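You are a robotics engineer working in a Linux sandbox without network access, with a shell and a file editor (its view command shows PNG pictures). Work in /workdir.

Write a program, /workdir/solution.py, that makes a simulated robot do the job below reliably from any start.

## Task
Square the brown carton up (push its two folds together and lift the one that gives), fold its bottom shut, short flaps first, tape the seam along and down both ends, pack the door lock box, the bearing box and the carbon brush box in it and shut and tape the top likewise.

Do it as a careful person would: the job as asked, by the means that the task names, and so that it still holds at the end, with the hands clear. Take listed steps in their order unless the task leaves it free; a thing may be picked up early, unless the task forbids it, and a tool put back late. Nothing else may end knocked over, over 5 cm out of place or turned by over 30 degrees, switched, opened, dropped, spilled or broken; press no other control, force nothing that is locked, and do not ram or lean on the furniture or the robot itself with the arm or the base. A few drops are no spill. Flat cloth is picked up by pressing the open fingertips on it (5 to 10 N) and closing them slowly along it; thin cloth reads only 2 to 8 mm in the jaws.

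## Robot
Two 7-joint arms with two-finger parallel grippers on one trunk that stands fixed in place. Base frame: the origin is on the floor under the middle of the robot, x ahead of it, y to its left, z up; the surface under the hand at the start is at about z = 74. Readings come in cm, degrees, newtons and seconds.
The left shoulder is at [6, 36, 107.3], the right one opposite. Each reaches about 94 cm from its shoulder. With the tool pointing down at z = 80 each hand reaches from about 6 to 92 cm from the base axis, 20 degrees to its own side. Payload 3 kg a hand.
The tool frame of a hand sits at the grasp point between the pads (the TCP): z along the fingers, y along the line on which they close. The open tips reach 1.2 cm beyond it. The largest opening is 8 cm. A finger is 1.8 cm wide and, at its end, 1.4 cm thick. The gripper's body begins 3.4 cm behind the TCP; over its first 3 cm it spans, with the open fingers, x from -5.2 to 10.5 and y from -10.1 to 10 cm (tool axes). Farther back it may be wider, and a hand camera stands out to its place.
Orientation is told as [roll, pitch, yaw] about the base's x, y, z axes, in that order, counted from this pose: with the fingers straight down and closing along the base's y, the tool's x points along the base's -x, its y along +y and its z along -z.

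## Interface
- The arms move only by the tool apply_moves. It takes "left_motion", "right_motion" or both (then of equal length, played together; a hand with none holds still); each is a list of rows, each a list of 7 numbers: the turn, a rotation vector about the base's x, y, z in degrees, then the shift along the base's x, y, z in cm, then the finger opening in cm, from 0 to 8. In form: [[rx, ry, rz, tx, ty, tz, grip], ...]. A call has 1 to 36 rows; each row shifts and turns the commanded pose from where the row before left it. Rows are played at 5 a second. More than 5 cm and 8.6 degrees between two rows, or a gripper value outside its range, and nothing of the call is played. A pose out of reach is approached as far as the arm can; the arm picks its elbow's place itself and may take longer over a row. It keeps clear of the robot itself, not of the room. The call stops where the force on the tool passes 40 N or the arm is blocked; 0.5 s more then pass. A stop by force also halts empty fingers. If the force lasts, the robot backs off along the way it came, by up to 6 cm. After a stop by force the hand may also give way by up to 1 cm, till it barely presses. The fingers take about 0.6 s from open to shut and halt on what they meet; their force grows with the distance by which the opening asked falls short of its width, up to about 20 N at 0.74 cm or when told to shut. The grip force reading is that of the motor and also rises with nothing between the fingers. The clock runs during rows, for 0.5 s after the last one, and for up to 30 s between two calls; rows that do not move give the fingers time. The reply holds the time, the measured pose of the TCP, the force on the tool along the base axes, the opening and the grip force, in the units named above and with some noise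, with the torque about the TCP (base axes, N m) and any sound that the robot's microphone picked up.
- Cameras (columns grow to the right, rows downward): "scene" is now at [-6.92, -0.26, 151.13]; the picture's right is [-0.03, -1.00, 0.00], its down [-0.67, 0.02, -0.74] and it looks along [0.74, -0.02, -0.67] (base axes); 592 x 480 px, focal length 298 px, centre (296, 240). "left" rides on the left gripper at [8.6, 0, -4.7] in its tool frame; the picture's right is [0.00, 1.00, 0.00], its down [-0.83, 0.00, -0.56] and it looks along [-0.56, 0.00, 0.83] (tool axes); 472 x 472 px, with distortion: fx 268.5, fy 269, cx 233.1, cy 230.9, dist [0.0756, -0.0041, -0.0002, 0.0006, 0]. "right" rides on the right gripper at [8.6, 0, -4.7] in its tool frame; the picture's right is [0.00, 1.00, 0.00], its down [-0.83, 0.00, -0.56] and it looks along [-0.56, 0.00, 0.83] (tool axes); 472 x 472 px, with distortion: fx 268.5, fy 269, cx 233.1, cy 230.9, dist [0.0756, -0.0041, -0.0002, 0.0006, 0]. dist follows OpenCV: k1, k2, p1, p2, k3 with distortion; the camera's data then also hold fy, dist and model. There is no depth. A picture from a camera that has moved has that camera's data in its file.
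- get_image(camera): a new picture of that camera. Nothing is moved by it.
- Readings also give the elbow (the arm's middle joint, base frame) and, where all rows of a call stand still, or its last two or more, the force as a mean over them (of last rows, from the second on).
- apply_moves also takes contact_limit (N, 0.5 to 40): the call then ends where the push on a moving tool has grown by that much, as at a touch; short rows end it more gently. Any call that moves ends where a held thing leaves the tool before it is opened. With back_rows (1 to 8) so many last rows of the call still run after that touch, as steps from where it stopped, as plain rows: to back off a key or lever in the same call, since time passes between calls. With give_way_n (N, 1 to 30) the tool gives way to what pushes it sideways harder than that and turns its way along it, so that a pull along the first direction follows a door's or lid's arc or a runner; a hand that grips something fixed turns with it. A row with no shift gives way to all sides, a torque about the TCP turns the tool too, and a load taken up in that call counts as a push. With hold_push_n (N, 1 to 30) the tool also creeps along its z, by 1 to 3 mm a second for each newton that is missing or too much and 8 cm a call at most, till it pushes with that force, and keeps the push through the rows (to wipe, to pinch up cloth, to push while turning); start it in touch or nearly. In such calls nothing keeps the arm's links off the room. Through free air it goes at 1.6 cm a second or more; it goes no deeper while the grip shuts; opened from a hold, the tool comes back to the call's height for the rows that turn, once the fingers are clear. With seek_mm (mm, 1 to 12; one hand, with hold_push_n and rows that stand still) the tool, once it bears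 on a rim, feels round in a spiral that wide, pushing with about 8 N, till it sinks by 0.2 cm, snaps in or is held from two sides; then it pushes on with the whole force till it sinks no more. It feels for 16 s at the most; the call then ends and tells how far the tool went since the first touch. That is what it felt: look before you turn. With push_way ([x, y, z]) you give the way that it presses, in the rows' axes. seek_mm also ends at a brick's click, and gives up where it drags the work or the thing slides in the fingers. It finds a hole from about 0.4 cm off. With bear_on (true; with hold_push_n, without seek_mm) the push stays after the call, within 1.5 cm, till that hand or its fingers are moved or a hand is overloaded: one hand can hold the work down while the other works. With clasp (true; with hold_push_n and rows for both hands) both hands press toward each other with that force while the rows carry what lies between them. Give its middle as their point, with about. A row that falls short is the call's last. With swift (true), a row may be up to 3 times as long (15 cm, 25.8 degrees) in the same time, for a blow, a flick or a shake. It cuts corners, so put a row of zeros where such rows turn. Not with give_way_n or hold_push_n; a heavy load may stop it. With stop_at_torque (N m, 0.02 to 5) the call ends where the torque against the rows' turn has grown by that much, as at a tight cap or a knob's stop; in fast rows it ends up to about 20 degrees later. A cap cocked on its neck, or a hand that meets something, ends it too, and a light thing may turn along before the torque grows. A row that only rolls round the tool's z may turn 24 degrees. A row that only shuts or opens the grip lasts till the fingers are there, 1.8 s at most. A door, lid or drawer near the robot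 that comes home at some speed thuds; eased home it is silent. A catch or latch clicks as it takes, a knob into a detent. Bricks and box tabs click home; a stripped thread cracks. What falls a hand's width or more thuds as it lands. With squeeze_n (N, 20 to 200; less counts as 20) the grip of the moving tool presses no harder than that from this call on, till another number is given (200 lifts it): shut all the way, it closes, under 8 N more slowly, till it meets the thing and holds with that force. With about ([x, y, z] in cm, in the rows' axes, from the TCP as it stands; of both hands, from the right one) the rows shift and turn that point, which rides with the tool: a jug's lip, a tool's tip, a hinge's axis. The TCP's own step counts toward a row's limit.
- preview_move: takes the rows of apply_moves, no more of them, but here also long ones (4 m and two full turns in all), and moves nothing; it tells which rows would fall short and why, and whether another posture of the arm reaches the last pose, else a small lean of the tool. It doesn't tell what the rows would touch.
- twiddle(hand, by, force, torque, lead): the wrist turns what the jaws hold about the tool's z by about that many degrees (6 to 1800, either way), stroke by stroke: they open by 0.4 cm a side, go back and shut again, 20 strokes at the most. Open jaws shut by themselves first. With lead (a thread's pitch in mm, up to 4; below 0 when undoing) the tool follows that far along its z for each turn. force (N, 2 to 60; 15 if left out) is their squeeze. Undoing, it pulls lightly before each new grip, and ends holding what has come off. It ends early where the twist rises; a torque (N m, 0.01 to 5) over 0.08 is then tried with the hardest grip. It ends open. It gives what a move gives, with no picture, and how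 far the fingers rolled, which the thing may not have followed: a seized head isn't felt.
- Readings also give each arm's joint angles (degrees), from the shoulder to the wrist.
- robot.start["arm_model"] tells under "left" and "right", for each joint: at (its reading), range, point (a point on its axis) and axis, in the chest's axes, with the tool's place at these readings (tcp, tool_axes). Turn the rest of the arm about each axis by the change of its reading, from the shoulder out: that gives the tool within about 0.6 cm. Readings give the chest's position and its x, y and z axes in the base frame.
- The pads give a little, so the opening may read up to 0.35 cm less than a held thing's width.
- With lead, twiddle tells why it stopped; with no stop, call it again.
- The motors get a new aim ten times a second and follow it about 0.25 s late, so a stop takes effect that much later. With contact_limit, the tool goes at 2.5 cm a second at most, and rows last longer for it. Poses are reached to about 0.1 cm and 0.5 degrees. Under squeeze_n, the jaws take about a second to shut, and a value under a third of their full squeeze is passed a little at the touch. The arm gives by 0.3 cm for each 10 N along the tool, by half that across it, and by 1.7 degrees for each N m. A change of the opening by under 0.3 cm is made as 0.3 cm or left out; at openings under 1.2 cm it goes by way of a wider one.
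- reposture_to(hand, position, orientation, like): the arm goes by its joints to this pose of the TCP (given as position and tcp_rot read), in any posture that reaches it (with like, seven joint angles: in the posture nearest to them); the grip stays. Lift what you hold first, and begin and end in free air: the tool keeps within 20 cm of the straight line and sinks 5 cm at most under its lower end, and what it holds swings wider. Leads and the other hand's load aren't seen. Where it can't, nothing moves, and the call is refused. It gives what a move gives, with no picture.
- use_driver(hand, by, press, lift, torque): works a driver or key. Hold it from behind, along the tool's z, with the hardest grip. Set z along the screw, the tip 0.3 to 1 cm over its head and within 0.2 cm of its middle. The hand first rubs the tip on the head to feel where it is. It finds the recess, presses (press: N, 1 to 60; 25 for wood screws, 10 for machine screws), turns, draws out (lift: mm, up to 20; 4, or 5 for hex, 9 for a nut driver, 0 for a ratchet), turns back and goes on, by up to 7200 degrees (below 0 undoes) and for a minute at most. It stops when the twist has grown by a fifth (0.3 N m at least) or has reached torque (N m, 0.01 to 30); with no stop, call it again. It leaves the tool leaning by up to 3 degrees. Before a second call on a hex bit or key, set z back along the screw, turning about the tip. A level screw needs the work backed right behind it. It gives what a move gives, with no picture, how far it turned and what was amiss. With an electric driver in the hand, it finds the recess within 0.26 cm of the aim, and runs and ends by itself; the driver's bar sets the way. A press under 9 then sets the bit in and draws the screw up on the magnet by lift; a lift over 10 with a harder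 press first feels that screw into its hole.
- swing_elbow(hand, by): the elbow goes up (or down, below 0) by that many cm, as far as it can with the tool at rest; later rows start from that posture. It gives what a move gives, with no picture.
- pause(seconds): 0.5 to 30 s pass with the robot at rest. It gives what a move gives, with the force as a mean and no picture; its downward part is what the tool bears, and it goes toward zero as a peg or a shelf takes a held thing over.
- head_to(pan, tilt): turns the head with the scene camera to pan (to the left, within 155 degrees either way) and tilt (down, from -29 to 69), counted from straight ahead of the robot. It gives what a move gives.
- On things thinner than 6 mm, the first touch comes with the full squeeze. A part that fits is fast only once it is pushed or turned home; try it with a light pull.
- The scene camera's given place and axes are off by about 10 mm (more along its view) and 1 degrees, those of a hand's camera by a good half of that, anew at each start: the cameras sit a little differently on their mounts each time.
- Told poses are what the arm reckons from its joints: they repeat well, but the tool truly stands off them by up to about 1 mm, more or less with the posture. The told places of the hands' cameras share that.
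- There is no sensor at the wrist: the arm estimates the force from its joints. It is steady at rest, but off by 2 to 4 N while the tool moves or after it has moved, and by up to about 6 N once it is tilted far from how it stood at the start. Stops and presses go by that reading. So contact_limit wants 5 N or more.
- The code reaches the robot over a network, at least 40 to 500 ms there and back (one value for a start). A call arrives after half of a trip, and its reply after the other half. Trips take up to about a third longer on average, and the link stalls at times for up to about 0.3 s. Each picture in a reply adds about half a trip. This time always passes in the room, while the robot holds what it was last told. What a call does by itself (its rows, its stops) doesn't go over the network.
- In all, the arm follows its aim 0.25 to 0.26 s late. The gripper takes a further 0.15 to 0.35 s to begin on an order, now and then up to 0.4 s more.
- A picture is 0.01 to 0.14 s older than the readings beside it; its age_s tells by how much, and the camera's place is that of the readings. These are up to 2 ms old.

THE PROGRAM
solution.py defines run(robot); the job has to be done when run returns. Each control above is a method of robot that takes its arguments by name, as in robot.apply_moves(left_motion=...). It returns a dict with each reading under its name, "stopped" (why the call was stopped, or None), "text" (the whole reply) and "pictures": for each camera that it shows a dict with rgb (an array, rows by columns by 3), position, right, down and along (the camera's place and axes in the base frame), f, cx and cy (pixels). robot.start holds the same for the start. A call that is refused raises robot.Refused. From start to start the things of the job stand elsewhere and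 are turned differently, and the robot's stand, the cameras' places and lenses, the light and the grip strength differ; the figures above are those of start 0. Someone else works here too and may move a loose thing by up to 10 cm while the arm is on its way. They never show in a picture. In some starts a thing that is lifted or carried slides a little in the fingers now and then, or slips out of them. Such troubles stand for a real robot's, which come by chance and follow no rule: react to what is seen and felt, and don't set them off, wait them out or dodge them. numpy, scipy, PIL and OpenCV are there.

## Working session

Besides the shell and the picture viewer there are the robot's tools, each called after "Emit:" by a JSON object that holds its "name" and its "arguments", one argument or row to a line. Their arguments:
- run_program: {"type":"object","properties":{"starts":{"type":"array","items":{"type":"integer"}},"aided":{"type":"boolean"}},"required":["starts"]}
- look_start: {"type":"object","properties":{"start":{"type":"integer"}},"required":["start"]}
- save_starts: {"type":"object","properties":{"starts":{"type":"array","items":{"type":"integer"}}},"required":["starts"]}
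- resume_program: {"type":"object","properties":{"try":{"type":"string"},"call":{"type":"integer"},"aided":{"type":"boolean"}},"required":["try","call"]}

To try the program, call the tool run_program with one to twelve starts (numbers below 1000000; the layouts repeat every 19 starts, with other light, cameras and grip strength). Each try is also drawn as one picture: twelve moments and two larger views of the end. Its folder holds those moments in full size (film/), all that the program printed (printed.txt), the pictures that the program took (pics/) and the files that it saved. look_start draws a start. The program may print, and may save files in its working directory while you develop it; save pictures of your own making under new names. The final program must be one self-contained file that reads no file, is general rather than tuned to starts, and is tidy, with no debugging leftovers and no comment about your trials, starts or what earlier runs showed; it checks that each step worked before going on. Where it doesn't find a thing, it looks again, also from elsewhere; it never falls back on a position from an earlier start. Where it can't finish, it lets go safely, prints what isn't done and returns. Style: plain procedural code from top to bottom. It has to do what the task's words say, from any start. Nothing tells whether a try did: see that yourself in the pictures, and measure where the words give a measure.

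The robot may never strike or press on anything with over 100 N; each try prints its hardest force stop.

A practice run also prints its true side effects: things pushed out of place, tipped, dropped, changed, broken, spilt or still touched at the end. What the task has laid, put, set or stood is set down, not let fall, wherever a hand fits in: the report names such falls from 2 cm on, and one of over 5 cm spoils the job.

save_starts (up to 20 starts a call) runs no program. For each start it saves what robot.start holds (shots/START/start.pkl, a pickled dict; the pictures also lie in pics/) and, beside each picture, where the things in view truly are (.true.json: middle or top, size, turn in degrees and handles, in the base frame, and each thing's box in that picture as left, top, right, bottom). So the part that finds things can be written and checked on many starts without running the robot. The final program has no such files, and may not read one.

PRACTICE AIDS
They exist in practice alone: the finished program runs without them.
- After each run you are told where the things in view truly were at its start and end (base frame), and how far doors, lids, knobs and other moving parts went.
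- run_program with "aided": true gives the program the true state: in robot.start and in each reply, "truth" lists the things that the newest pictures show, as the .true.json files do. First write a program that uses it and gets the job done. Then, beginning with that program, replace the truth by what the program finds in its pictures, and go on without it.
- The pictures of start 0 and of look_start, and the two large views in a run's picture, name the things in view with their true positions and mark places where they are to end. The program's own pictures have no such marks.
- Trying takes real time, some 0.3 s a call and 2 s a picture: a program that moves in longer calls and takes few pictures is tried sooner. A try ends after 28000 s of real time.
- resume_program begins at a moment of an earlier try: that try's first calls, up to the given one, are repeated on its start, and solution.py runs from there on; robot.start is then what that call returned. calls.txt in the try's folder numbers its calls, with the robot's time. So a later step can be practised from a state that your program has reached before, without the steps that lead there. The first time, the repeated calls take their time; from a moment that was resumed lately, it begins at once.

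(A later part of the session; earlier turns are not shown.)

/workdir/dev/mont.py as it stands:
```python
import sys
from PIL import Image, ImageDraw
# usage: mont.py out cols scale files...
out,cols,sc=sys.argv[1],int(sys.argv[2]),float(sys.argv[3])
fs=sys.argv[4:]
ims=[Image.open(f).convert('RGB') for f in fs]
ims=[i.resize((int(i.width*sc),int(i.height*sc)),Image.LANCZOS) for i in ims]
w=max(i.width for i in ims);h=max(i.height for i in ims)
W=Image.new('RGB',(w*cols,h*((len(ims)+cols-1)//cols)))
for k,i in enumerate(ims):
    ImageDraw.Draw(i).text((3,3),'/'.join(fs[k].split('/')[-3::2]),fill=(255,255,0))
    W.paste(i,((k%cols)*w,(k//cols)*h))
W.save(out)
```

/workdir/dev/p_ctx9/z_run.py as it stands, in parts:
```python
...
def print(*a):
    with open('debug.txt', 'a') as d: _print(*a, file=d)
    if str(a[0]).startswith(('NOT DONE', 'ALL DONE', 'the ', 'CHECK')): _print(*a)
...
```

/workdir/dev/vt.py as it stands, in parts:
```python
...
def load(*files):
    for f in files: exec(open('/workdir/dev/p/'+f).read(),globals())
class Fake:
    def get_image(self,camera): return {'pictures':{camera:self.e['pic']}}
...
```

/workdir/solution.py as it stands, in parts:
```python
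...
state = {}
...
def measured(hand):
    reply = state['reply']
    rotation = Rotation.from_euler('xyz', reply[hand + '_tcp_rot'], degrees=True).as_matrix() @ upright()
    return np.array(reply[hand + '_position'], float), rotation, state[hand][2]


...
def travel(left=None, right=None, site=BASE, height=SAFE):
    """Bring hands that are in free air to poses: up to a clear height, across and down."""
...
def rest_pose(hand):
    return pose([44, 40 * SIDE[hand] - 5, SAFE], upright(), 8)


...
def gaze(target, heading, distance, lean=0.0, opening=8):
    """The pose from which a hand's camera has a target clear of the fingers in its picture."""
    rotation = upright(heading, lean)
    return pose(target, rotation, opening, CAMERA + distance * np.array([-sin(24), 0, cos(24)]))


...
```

View /tmp/e1.png

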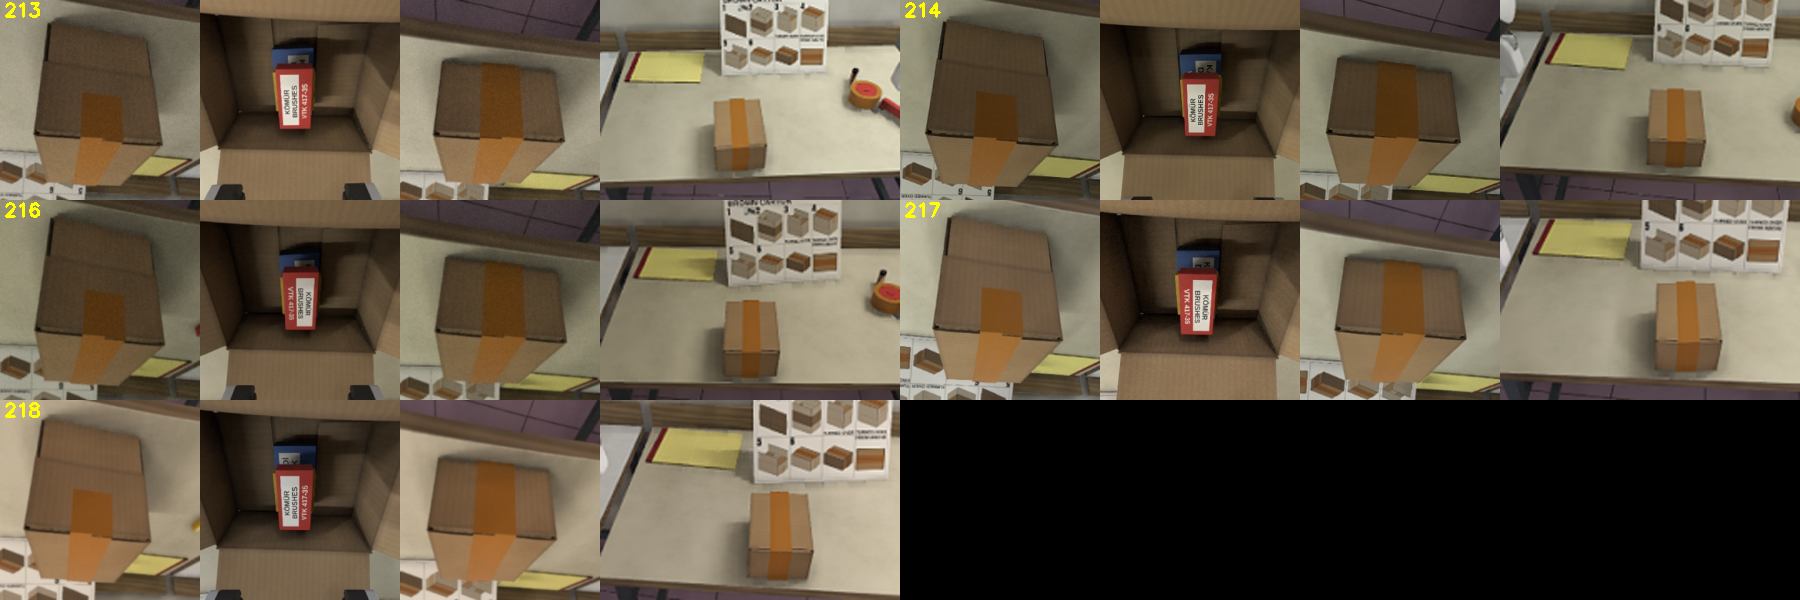

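View /tmp/e2.png

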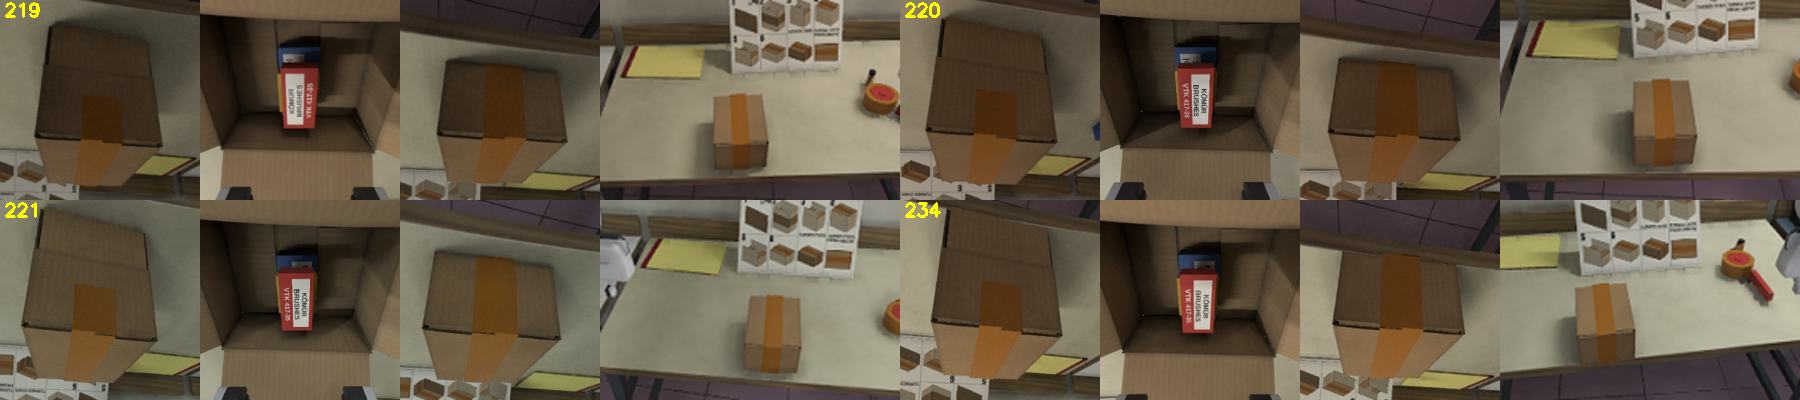

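```bash
cd /workdir/runs; python - <<'E'
import glob,json,numpy as np,cv2
# far-end views: last right-camera picture whose position lies beyond the carton's far wall
for d in sorted(glob.glob('10[56]_start*')):
    P=[(f[:-5],json.load(open(f))) for f in sorted(glob.glob(d+'/pics/*.json')) if 'true' not in f]
    print(d,[ (f.split('/')[-1],[round(v) for v in j['position']]) for f,j in P[-3:]])
E
cd 106_start217/pics; python ../../../dev/mont.py /tmp/m.png 5 0.7 187_right.png 214_right.png 216_right.png 226_right.png 228_right.png 230_left.png 231_right.png 242_left.png 262_left.png 423_right.png; sed -n 150,192p ../calls.txt | tr '\n' ';'
```

```text
105_start203 [('386_left', [49, 23, 117]), ('387_right', [49, -20, 117]), ('389_right', [63, -40, 109])]
105_start204 [('417_right', [49, -31, 117]), ('419_right', [65, -55, 108]), ('429_right', [68, -57, 108])]
105_start205 [('396_left', [49, 16, 117]), ('397_right', [49, -27, 117]), ('399_right', [64, -48, 109])]
105_start206 [('434_right', [49, -31, 117]), ('436_right', [68, -51, 108]), ('446_right', [65, -55, 108])]
105_start207 [('394_left', [53, 15, 117]), ('395_right', [53, -28, 117]), ('397_right', [67, -46, 108])]
105_start208 [('400_left', [49, 7, 117]), ('401_right', [49, -36, 117]), ('404_right', [59, -60, 109])]
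105_start209 [('384_left', [54, 7, 117]), ('385_right', [54, -37, 117]), ('387_right', [62, -54, 109])]
105_start210 [('402_left', [49, 12, 117]), ('403_right', [49, -32, 117]), ('405_right', [67, -53, 109])]
105_start211 [('509_left', [49, 16, 117]), ('510_right', [49, -28, 117]), ('512_right', [66, -46, 109])]
105_start212 [('369_left', [49, 8, 117]), ('370_right', [49, -36, 117]), ('373_right', [56, -53, 109])]
106_start213 [('406_left', [49, 15, 117]), ('407_right', [49, -28, 117]), ('410_right', [66, -53, 109])]
106_start214 [('403_left', [49, 17, 117]), ('404_right', [49, -27, 117]), ('406_right', [56, -45, 109])]
106_start216 [('409_left', [48, 16, 117]), ('410_right', [48, -28, 117]), ('412_right', [67, -53, 109])]
106_start217 [('419_left', [49, 15, 117]), ('420_right', [49, -28, 117]), ('423_right', [69, -48, 108])]
106_start218 [('394_left', [49, 16, 117]), ('395_right', [49, -28, 117]), ('398_right', [69, -52, 108])]
106_start219 [('401_left', [49, 16, 117]), ('402_right', [49, -27, 117]), ('404_right', [63, -53, 109])]
106_start220 [('371_left', [48, 11, 117]), ('372_right', [48, -32, 117]), ('374_right', [65, -54, 109])]
106_start221 [('383_left', [49, 18, 117]), ('384_right', [49, -25, 117]), ('386_right', [58, -43, 109])]
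106_start234 [('413_right', [56, -28, 117]), ('415_right', [69, -51, 108]), ('425_right', [70, -51, 105])]
150 391.8 s apply_moves;151 392.2 s get_image;152 394.3 s apply_moves;153 397.0 s apply_moves;154 401.9 s apply_moves;155 405.5 s apply_moves;156 407.0 s apply_moves;157 412.8 s apply_moves;158 418.3 s apply_moves;159 420.4 s apply_moves;160 428.6 s apply_moves;161 432.6 s apply_moves;162 434.6 s apply_moves;163 436.8 s apply_moves;164 439.5 s apply_moves;165 440.7 s apply_moves;166 441.9 s apply_moves;167 443.1 s apply_moves;168 445.3 s apply_moves;169 447.6 s apply_moves;170 449.8 s apply_moves;171 454.9 s apply_moves;172 457.2 s apply_moves;173 461.8 s apply_moves;174 464.2 s apply_moves;175 464.9 s get_image;176 468.5 s apply_moves;177 468.9 s get_image;178 474.0 s apply_moves;179 476.2 s apply_moves;180 478.5 s apply_moves;181 480.8 s apply_moves;182 482.2 s pause;183 486.9 s apply_moves;184 490.2 s apply_moves;185 492.6 s apply_moves;186 493.0 s get_image;187 498.7 s apply_moves;188 499.1 s get_image;189 502.8 s apply_moves;190 503.3 s get_image;191 504.0 s get_image;192 510.2 s apply_moves;
```

View /tmp/m.png

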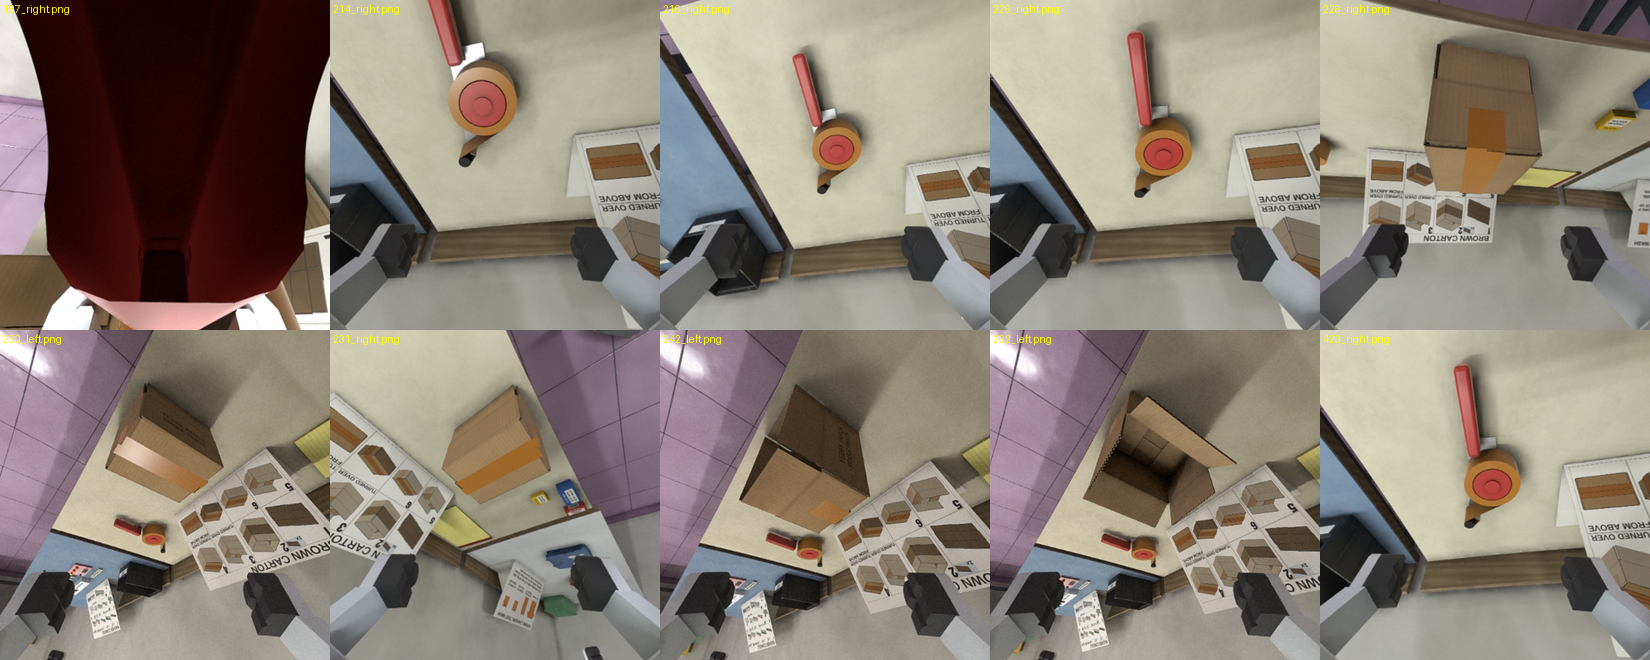

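```bash
cd /workdir/dev; cp final_105.py /workdir/solution.py; cat >> /workdir/solution.py <<'E'


def run(robot):
    state.update(robot=robot, reply=robot.start, left=(None, None, 8), right=(None, None, 8))
    state.update(left=measured('left'), right=measured('right'))
    for x, y in ((74.0, 1.0), (80.0, 1.0)):
        try:
            travel(right=gaze([x, y, 80], 115, 26, 8), height=100)
        except Trouble as trouble:
            print(trouble)
        robot.get_image(camera='right')
        try:
            travel(left=rest_pose('left'), right=gaze([x, y - 6, 80], 150, 26, 0), height=100)
        except Trouble as trouble:
            print(trouble)
        robot.get_image(camera='right')
E
tail -1 ../runs/106_start234/calls.txt ../runs/105_start211/calls.txt ../runs/106_start220/calls.txt 2>/dev/null || for d in 106_start234 105_start211 106_start220; do tail -n 1 ../runs/$d/calls.txt; done
```

```text
374 925.7 s apply_moves
457 1173.9 s apply_moves
327 796.3 s apply_moves
```

Emit:
{"name": "resume_program", "arguments": {
  "try": "106_start234",
  "call": 374
}}

```text
start 234: the program ran to its end; ended at 941 s after 8 calls; force stops 0; side effects: none; picture: runs/107_start234/film.png
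truly, at the start (base frame, cm): brown carton middle [78.5, -23.9, 74.2], turned -103.0 degrees; door lock box middle [70.8, 2.7, 76.0], turned -47.0 degrees; brown carton inside top [74.2, -22.9, 81.3], turned -103.0 degrees; bearing box middle [84.4, -1.2, 75.0], turned -13.0 degrees; carbon brush box middle [73.6, 17.4, 75.3], turned -16.0 degrees; brown carton back bottom flap middle [66.9, -35.6, 75.1], turned to 0.0 degrees (shut 90.0, open 0.0); brown carton right bottom flap middle [66.6, -38.6, 74.4], turned to -0.0 degrees (shut 90.0, open 0.0); brown carton front bottom flap middle [70.1, -22.0, 74.2], turned to 0.0 degrees (shut 90.0, open 0.0); brown carton left bottom flap middle [71.1, -19.1, 74.8], turned to 0.0 degrees (shut 90.0, open 0.0); brown carton back wall middle [75.3, -37.5, 75.1], turned to 178.0 degrees (shut 90.0, open 0.0)
truly, at the end (base frame, cm): brown carton middle [71.1, 1.2, 79.2], turned -1.0 degrees; door lock box middle [71.3, -5.2, 76.4], turned 90.0 degrees; brown carton inside top [70.9, -6.0, 74.8], turned -1.0 degrees; bearing box middle [71.4, -4.9, 79.4], turned 90.0 degrees; carbon brush box middle [71.4, -4.9, 81.7], turned 90.0 degrees; brown carton right top flap middle [77.8, -6.2, 83.9], turned to 90.0 degrees (shut 90.0, open 0.0); brown carton back top flap middle [71.4, -9.6, 84.3], turned to 90.2 degrees (shut 90.0, open 0.0); brown carton front top flap middle [71.0, -2.3, 84.3], turned to 90.3 degrees (shut 90.0, open 0.0); brown carton right wall middle [81.4, -6.2, 79.2], turned to 87.8 degrees (shut 90.0, open 0.0); brown carton left top flap middle [64.6, -5.7, 83.9], turned to 90.0 degrees (shut 90.0, open 0.0); brown carton back wall middle [71.3, -13.1, 79.2], turned to 92.2 degrees (shut 90.0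, open 0.0); brown carton front bottom flap middle [71.0, -2.3, 74.2], turned to 90.0 degrees (shut 90.0, open 0.0); brown carton left wall middle [61.0, -5.7, 79.2], turned to 87.8 degrees (shut 90.0, open 0.0); brown carton left bottom flap middle [64.6, -5.7, 74.5], turned to 89.7 degrees (shut 90.0, open 0.0); leaflet middle [110.2, -22.1, 87.3], turned -90.0 degrees
truly, parts that move: brown carton back bottom flap turns from 90 (shut) to 0 (open) degrees: 0 at the start, 0 to 90.3 on the way, 90 at the end; brown carton right bottom flap turns from 90 (shut) to 0 (open) degrees: -0 at the start, -0 to 165.5 on the way, 89.7 at the end; brown carton front bottom flap turns from 90 (shut) to 0 (open) degrees: 0 at the start, -0.1 to 90.3 on the way, 90 at the end; brown carton left bottom flap turns from 90 (shut) to 0 (open) degrees: 0 at the start, 0 to 167.4 on the way, 89.7 at the end; brown carton back wall turns from 90 (shut) to 0 (open) degrees: 178 at the start, 45 to 178 on the way, 92.2 at the end; brown carton left wall turns from 90 (shut) to 0 (open) degrees: 2 at the start, 2 to 135 on the way, 87.8 at the end; brown carton left top flap turns from 90 (shut) to 0 (open) degrees: 0 at the start, -97.6 to 167.2 on the way, 90 at the end; brown carton back top flap turns from 90 (shut) to 0 (open) degrees: 0 at the start, -100.8 to 90.4 on the way, 90.2 at the end
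a hand fell 3 cm short of its aim
```

Emit:
{"name": "resume_program", "arguments": {
  "try": "106_start220",
  "call": 327
}}

```text
start 220: the program ran to its end; ended at 812 s after 8 calls; force stops 0; side effects: none; picture: runs/108_start220/film.png
truly, at the start (base frame, cm): brown carton middle [67.9, -20.1, 74.2], turned -48.0 degrees; door lock box middle [59.2, 9.2, 76.0], turned -82.0 degrees; brown carton inside top [64.6, -23.1, 81.3], turned -48.0 degrees; bearing box middle [76.4, 11.0, 75.0], turned 64.0 degrees; carbon brush box middle [65.0, 22.1, 75.3], turned -9.0 degrees; brown carton left bottom flap middle [59.8, -23.4, 74.8], turned to 0.0 degrees (shut 90.0, open 0.0); brown carton front bottom flap middle [61.5, -25.9, 74.2], turned to 0.0 degrees (shut 90.0, open 0.0); brown carton left wall middle [65.9, -17.9, 74.8], turned to 2.0 degrees (shut 90.0, open 0.0); brown carton back bottom flap middle [71.0, -36.3, 75.1], turned to 0.0 degrees (shut 90.0, open 0.0); brown carton left top flap middle [72.0, -12.3, 74.8], turned to 0.0 degrees (shut 90.0, open 0.0); brown carton front top flap middle [74.3, -14.3, 74.2], turned to 0.0 degrees (shut 90.0, open 0.0); brown carton back wall middle [77.4, -30.4, 75.1], turned to 178.0 degrees (shut 90.0, open 0.0)
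truly, at the end (base frame, cm): brown carton middle [63.7, -2.9, 79.2], turned -1.0 degrees; door lock box middle [63.9, -9.7, 76.4], turned -89.0 degrees; brown carton inside top [63.5, -10.1, 74.8], turned -1.0 degrees; bearing box middle [63.9, -9.4, 79.4], turned -180.0 degrees; carbon brush box middle [63.9, -9.2, 81.7], turned 91.0 degrees; brown carton right top flap middle [70.5, -10.4, 83.9], turned to 90.1 degrees (shut 90.0, open 0.0); brown carton right wall middle [74.0, -10.3, 79.2], turned to 87.3 degrees (shut 90.0, open 0.0); brown carton front top flap middle [63.6, -6.5, 84.3], turned to 90.3 degrees (shut 90.0, open 0.0); brown carton back top flap middle [64.1, -13.7, 84.3], turned to 90.2 degrees (shut 90.0, open 0.0); brown carton left top flap middle [57.2, -9.8, 83.9], turned to 90.0 degrees (shut 90.0, open 0.0); brown carton back wall middle [64.0, -17.3, 79.2], turned to 92.7 degrees (shut 90.0, open 0.0); brown carton left wall middle [53.7, -9.8, 79.2], turned to 87.3 degrees (shut 90.0, open 0.0); leaflet middle [109.5, -23.5, 87.3], turned -83.0 degrees; notepad middle [108.5, 16.0, 74.4], turned -4.0 degrees
truly, parts that move: brown carton left bottom flap turns from 90 (shut) to 0 (open) degrees: 0 at the start, 0 to 165.6 on the way, 89.7 at the end; brown carton front bottom flap turns from 90 (shut) to 0 (open) degrees: 0 at the start, -0.1 to 90.3 on the way, 90.1 at the end; brown carton left wall turns from 90 (shut) to 0 (open) degrees: 2 at the start, 2 to 135 on the way, 87.3 at the end; brown carton back bottom flap turns from 90 (shut) to 0 (open) degrees: 0 at the start, 0 to 90.4 on the way, 90.1 at the end; brown carton left top flap turns from 90 (shut) to 0 (open) degrees: 0 at the start, -99.5 to 167.4 on the way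, 90 at the end; brown carton front top flap turns from 90 (shut) to 0 (open) degrees: 0 at the start, -102.1 to 90.4 on the way, 90.3 at the end; brown carton back wall turns from 90 (shut) to 0 (open) degrees: 178 at the start, 45 to 178 on the way, 92.7 at the end; brown carton back top flap turns from 90 (shut) to 0 (open) degrees: 0 at the start, -97.7 to 90.3 on the way, 90.2 at the end
a hand fell 3 cm short of its aim
```

Emit:
{"name": "resume_program", "arguments": {
  "try": "105_start211",
  "call": 457
}}

```text
start 211: the program ran to its end; ended at 1188 s after 8 calls; force stops 0; side effects: none; picture: runs/109_start211/film.png
truly, at the start (base frame, cm): brown carton middle [63.7, -15.4, 74.2], turned -93.0 degrees; door lock box middle [65.0, 3.3, 76.0], turned -115.0 degrees; brown carton inside top [59.3, -15.1, 81.3], turned -93.0 degrees; bearing box middle [81.3, 19.5, 75.0], turned 3.0 degrees; carbon brush box middle [67.5, 20.8, 75.3], turned -14.0 degrees; brown carton back wall middle [63.0, -29.3, 75.1], turned to 178.0 degrees (shut 90.0, open 0.0); brown carton back bottom flap middle [54.4, -28.9, 75.1], turned to 0.0 degrees (shut 90.0, open 0.0); brown carton back top flap middle [71.7, -29.8, 75.1], turned to 0.0 degrees (shut 90.0, open 0.0); brown carton front bottom flap middle [55.1, -14.9, 74.2], turned to 0.0 degrees (shut 90.0, open 0.0); brown carton left wall middle [63.9, -12.4, 74.8], turned to 2.0 degrees (shut 90.0, open 0.0); brown carton left bottom flap middle [55.6, -12.0, 74.8], turned to 0.0 degrees (shut 90.0, open 0.0); brown carton front top flap middle [72.3, -15.8, 74.2], turned to 0.0 degrees (shut 90.0, open 0.0); brown carton left top flap middle [72.1, -12.8, 74.8], turned to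 0.0 degrees (shut 90.0, open 0.0); red tape gun middle [81.9, -47.8, 76.9], turned 11.0 degrees
truly, at the end (base frame, cm): brown carton middle [63.9, 1.2, 79.2], turned 0.0 degrees; door lock box middle [64.6, -5.3, 76.4], turned 92.0 degrees; brown carton inside top [63.9, -6.0, 74.8], turned 0.0 degrees; bearing box middle [64.4, -5.2, 79.4], turned 92.0 degrees; carbon brush box middle [64.4, -5.1, 81.7], turned 92.0 degrees; brown carton right top flap middle [70.8, -6.1, 83.9], turned to 90.0 degrees (shut 90.0, open 0.0); brown carton right wall middle [74.4, -6.0, 79.2], turned to 87.3 degrees (shut 90.0, open 0.0); brown carton back top flap middle [64.5, -9.6, 84.3], turned to 90.2 degrees (shut 90.0, open 0.0); brown carton front top flap middle [63.9, -2.4, 84.3], turned to 90.3 degrees (shut 90.0, open 0.0); brown carton back wall middle [64.5, -13.2, 79.2], turned to 92.7 degrees (shut 90.0, open 0.0); brown carton left top flap middle [57.6, -5.8, 83.9], turned to 90.0 degrees (shut 90.0, open 0.0); brown carton front bottom flap middle [63.9, -2.4, 74.2], turned to 90.1 degrees (shut 90.0, open 0.0); brown carton left wall middle [54.0, -6.0, 79.2], turned to 87.3 degrees (shut 90.0, open 0.0); brown carton left bottom flap middle [57.6, -5.8, 74.5], turned to 89.7 degrees (shut 90.0, open 0.0); leaflet middle [111.8, -17.7, 87.3], turned -91.0 degrees
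truly, parts that move: brown carton back wall turns from 90 (shut) to 0 (open) degrees: 178 at the start, 45 to 178 on the way, 92.7 at the end; brown carton back bottom flap turns from 90 (shut) to 0 (open) degrees: 0 at the start, 0 to 90.3 on the way, 90 at the end; brown carton back top flap turns from 90 (shut) to 0 (open) degrees: 0 at the start, -97.8 to 90.3 on the way, 90.2 at the end; brown carton front bottom flap turns from 90 (shut) to 0 (open) degrees: 0 at the start, -0.3 to 90.3 on the way, 90.1 at the end; brown carton left wall turns from 90 (shut) to 0 (open) degrees: 2 at the start, 2 to 135 on the way, 87.3 at the end; brown carton left bottom flap turns from 90 (shut) to 0 (open) degrees: 0 at the start, 0 to 167.8 on the way, 89.7 at the end; brown carton front top flap turns from 90 (shut) to 0 (open) degrees: 0 at the start, -98.5 to 90.3 on the way, 90.3 at the end; brown carton left top flap turns from 90 (shut) to 0 (open) degrees: 0 at the start, -98.5 to 165.5 on the way, 90 at the end
a hand fell 4 cm short of its aim
```

```bash
cd /workdir/dev; cp final_105.py /workdir/solution.py; cmp /workdir/solution.py ../runs/106_start234/solution.py && echo restored; cd ../runs; python ../dev/mont.py /tmp/m.png 4 0.8 $(for d in 107_start234 108_start220 109_start211; do ls $d/pics/*right.png | tail -4; done)
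```

```text
restored
```

View /tmp/m.png

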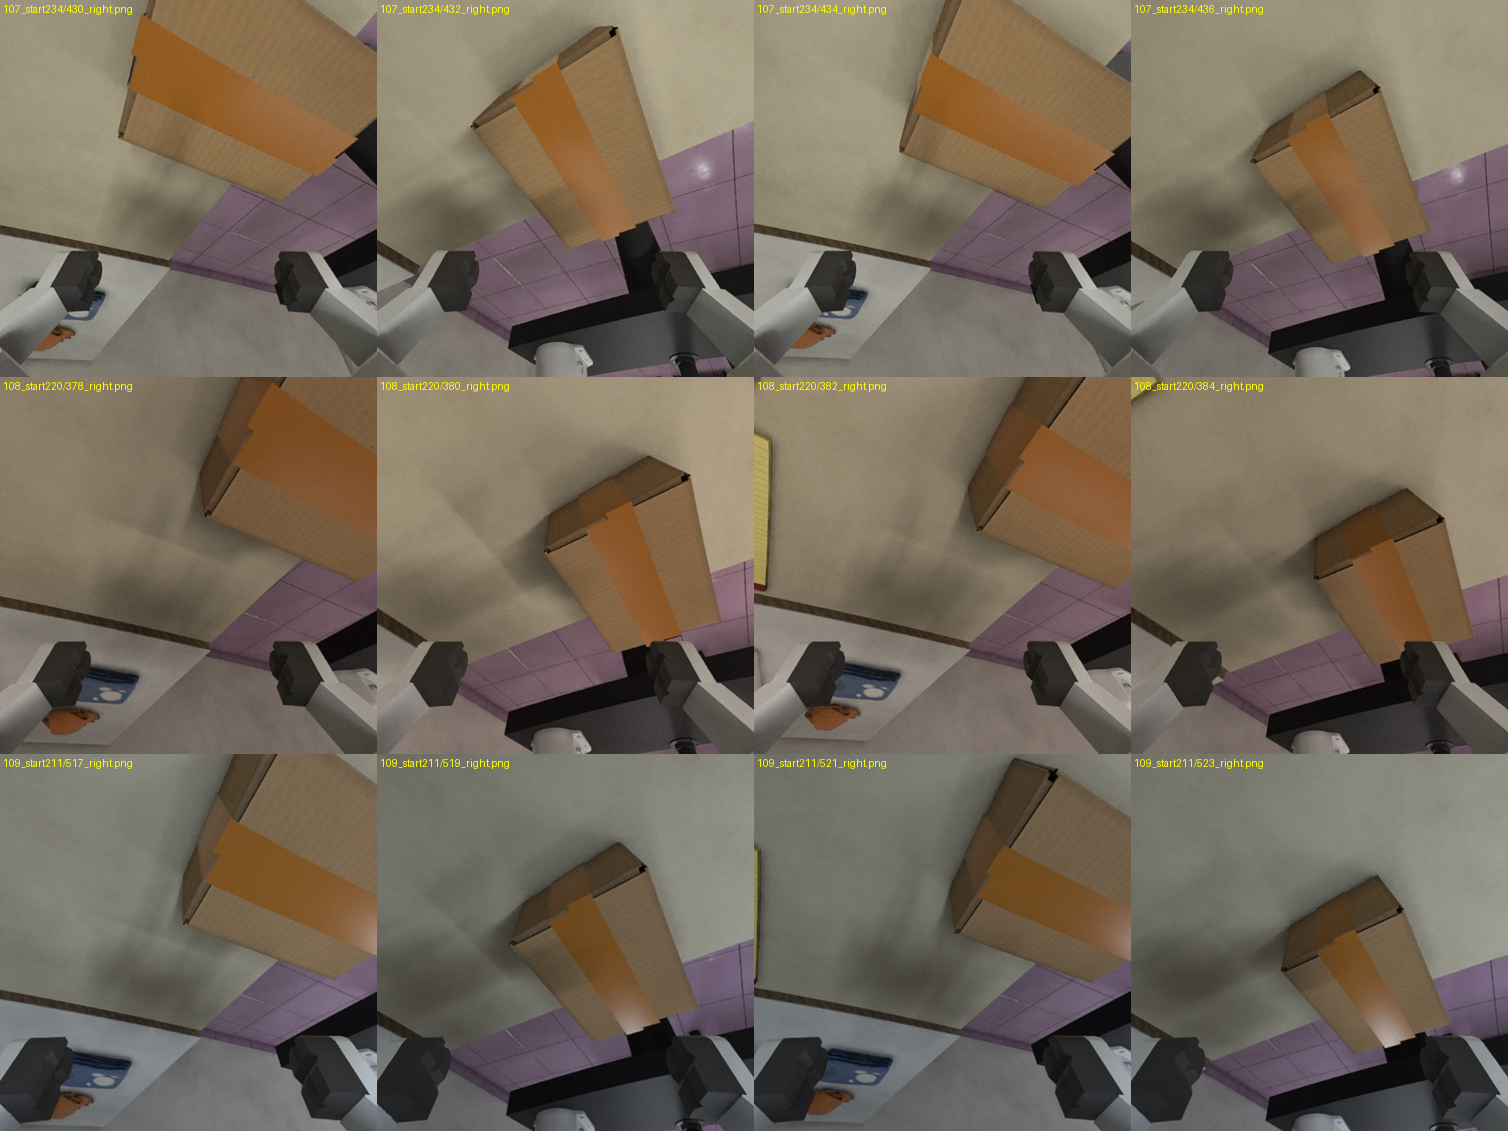

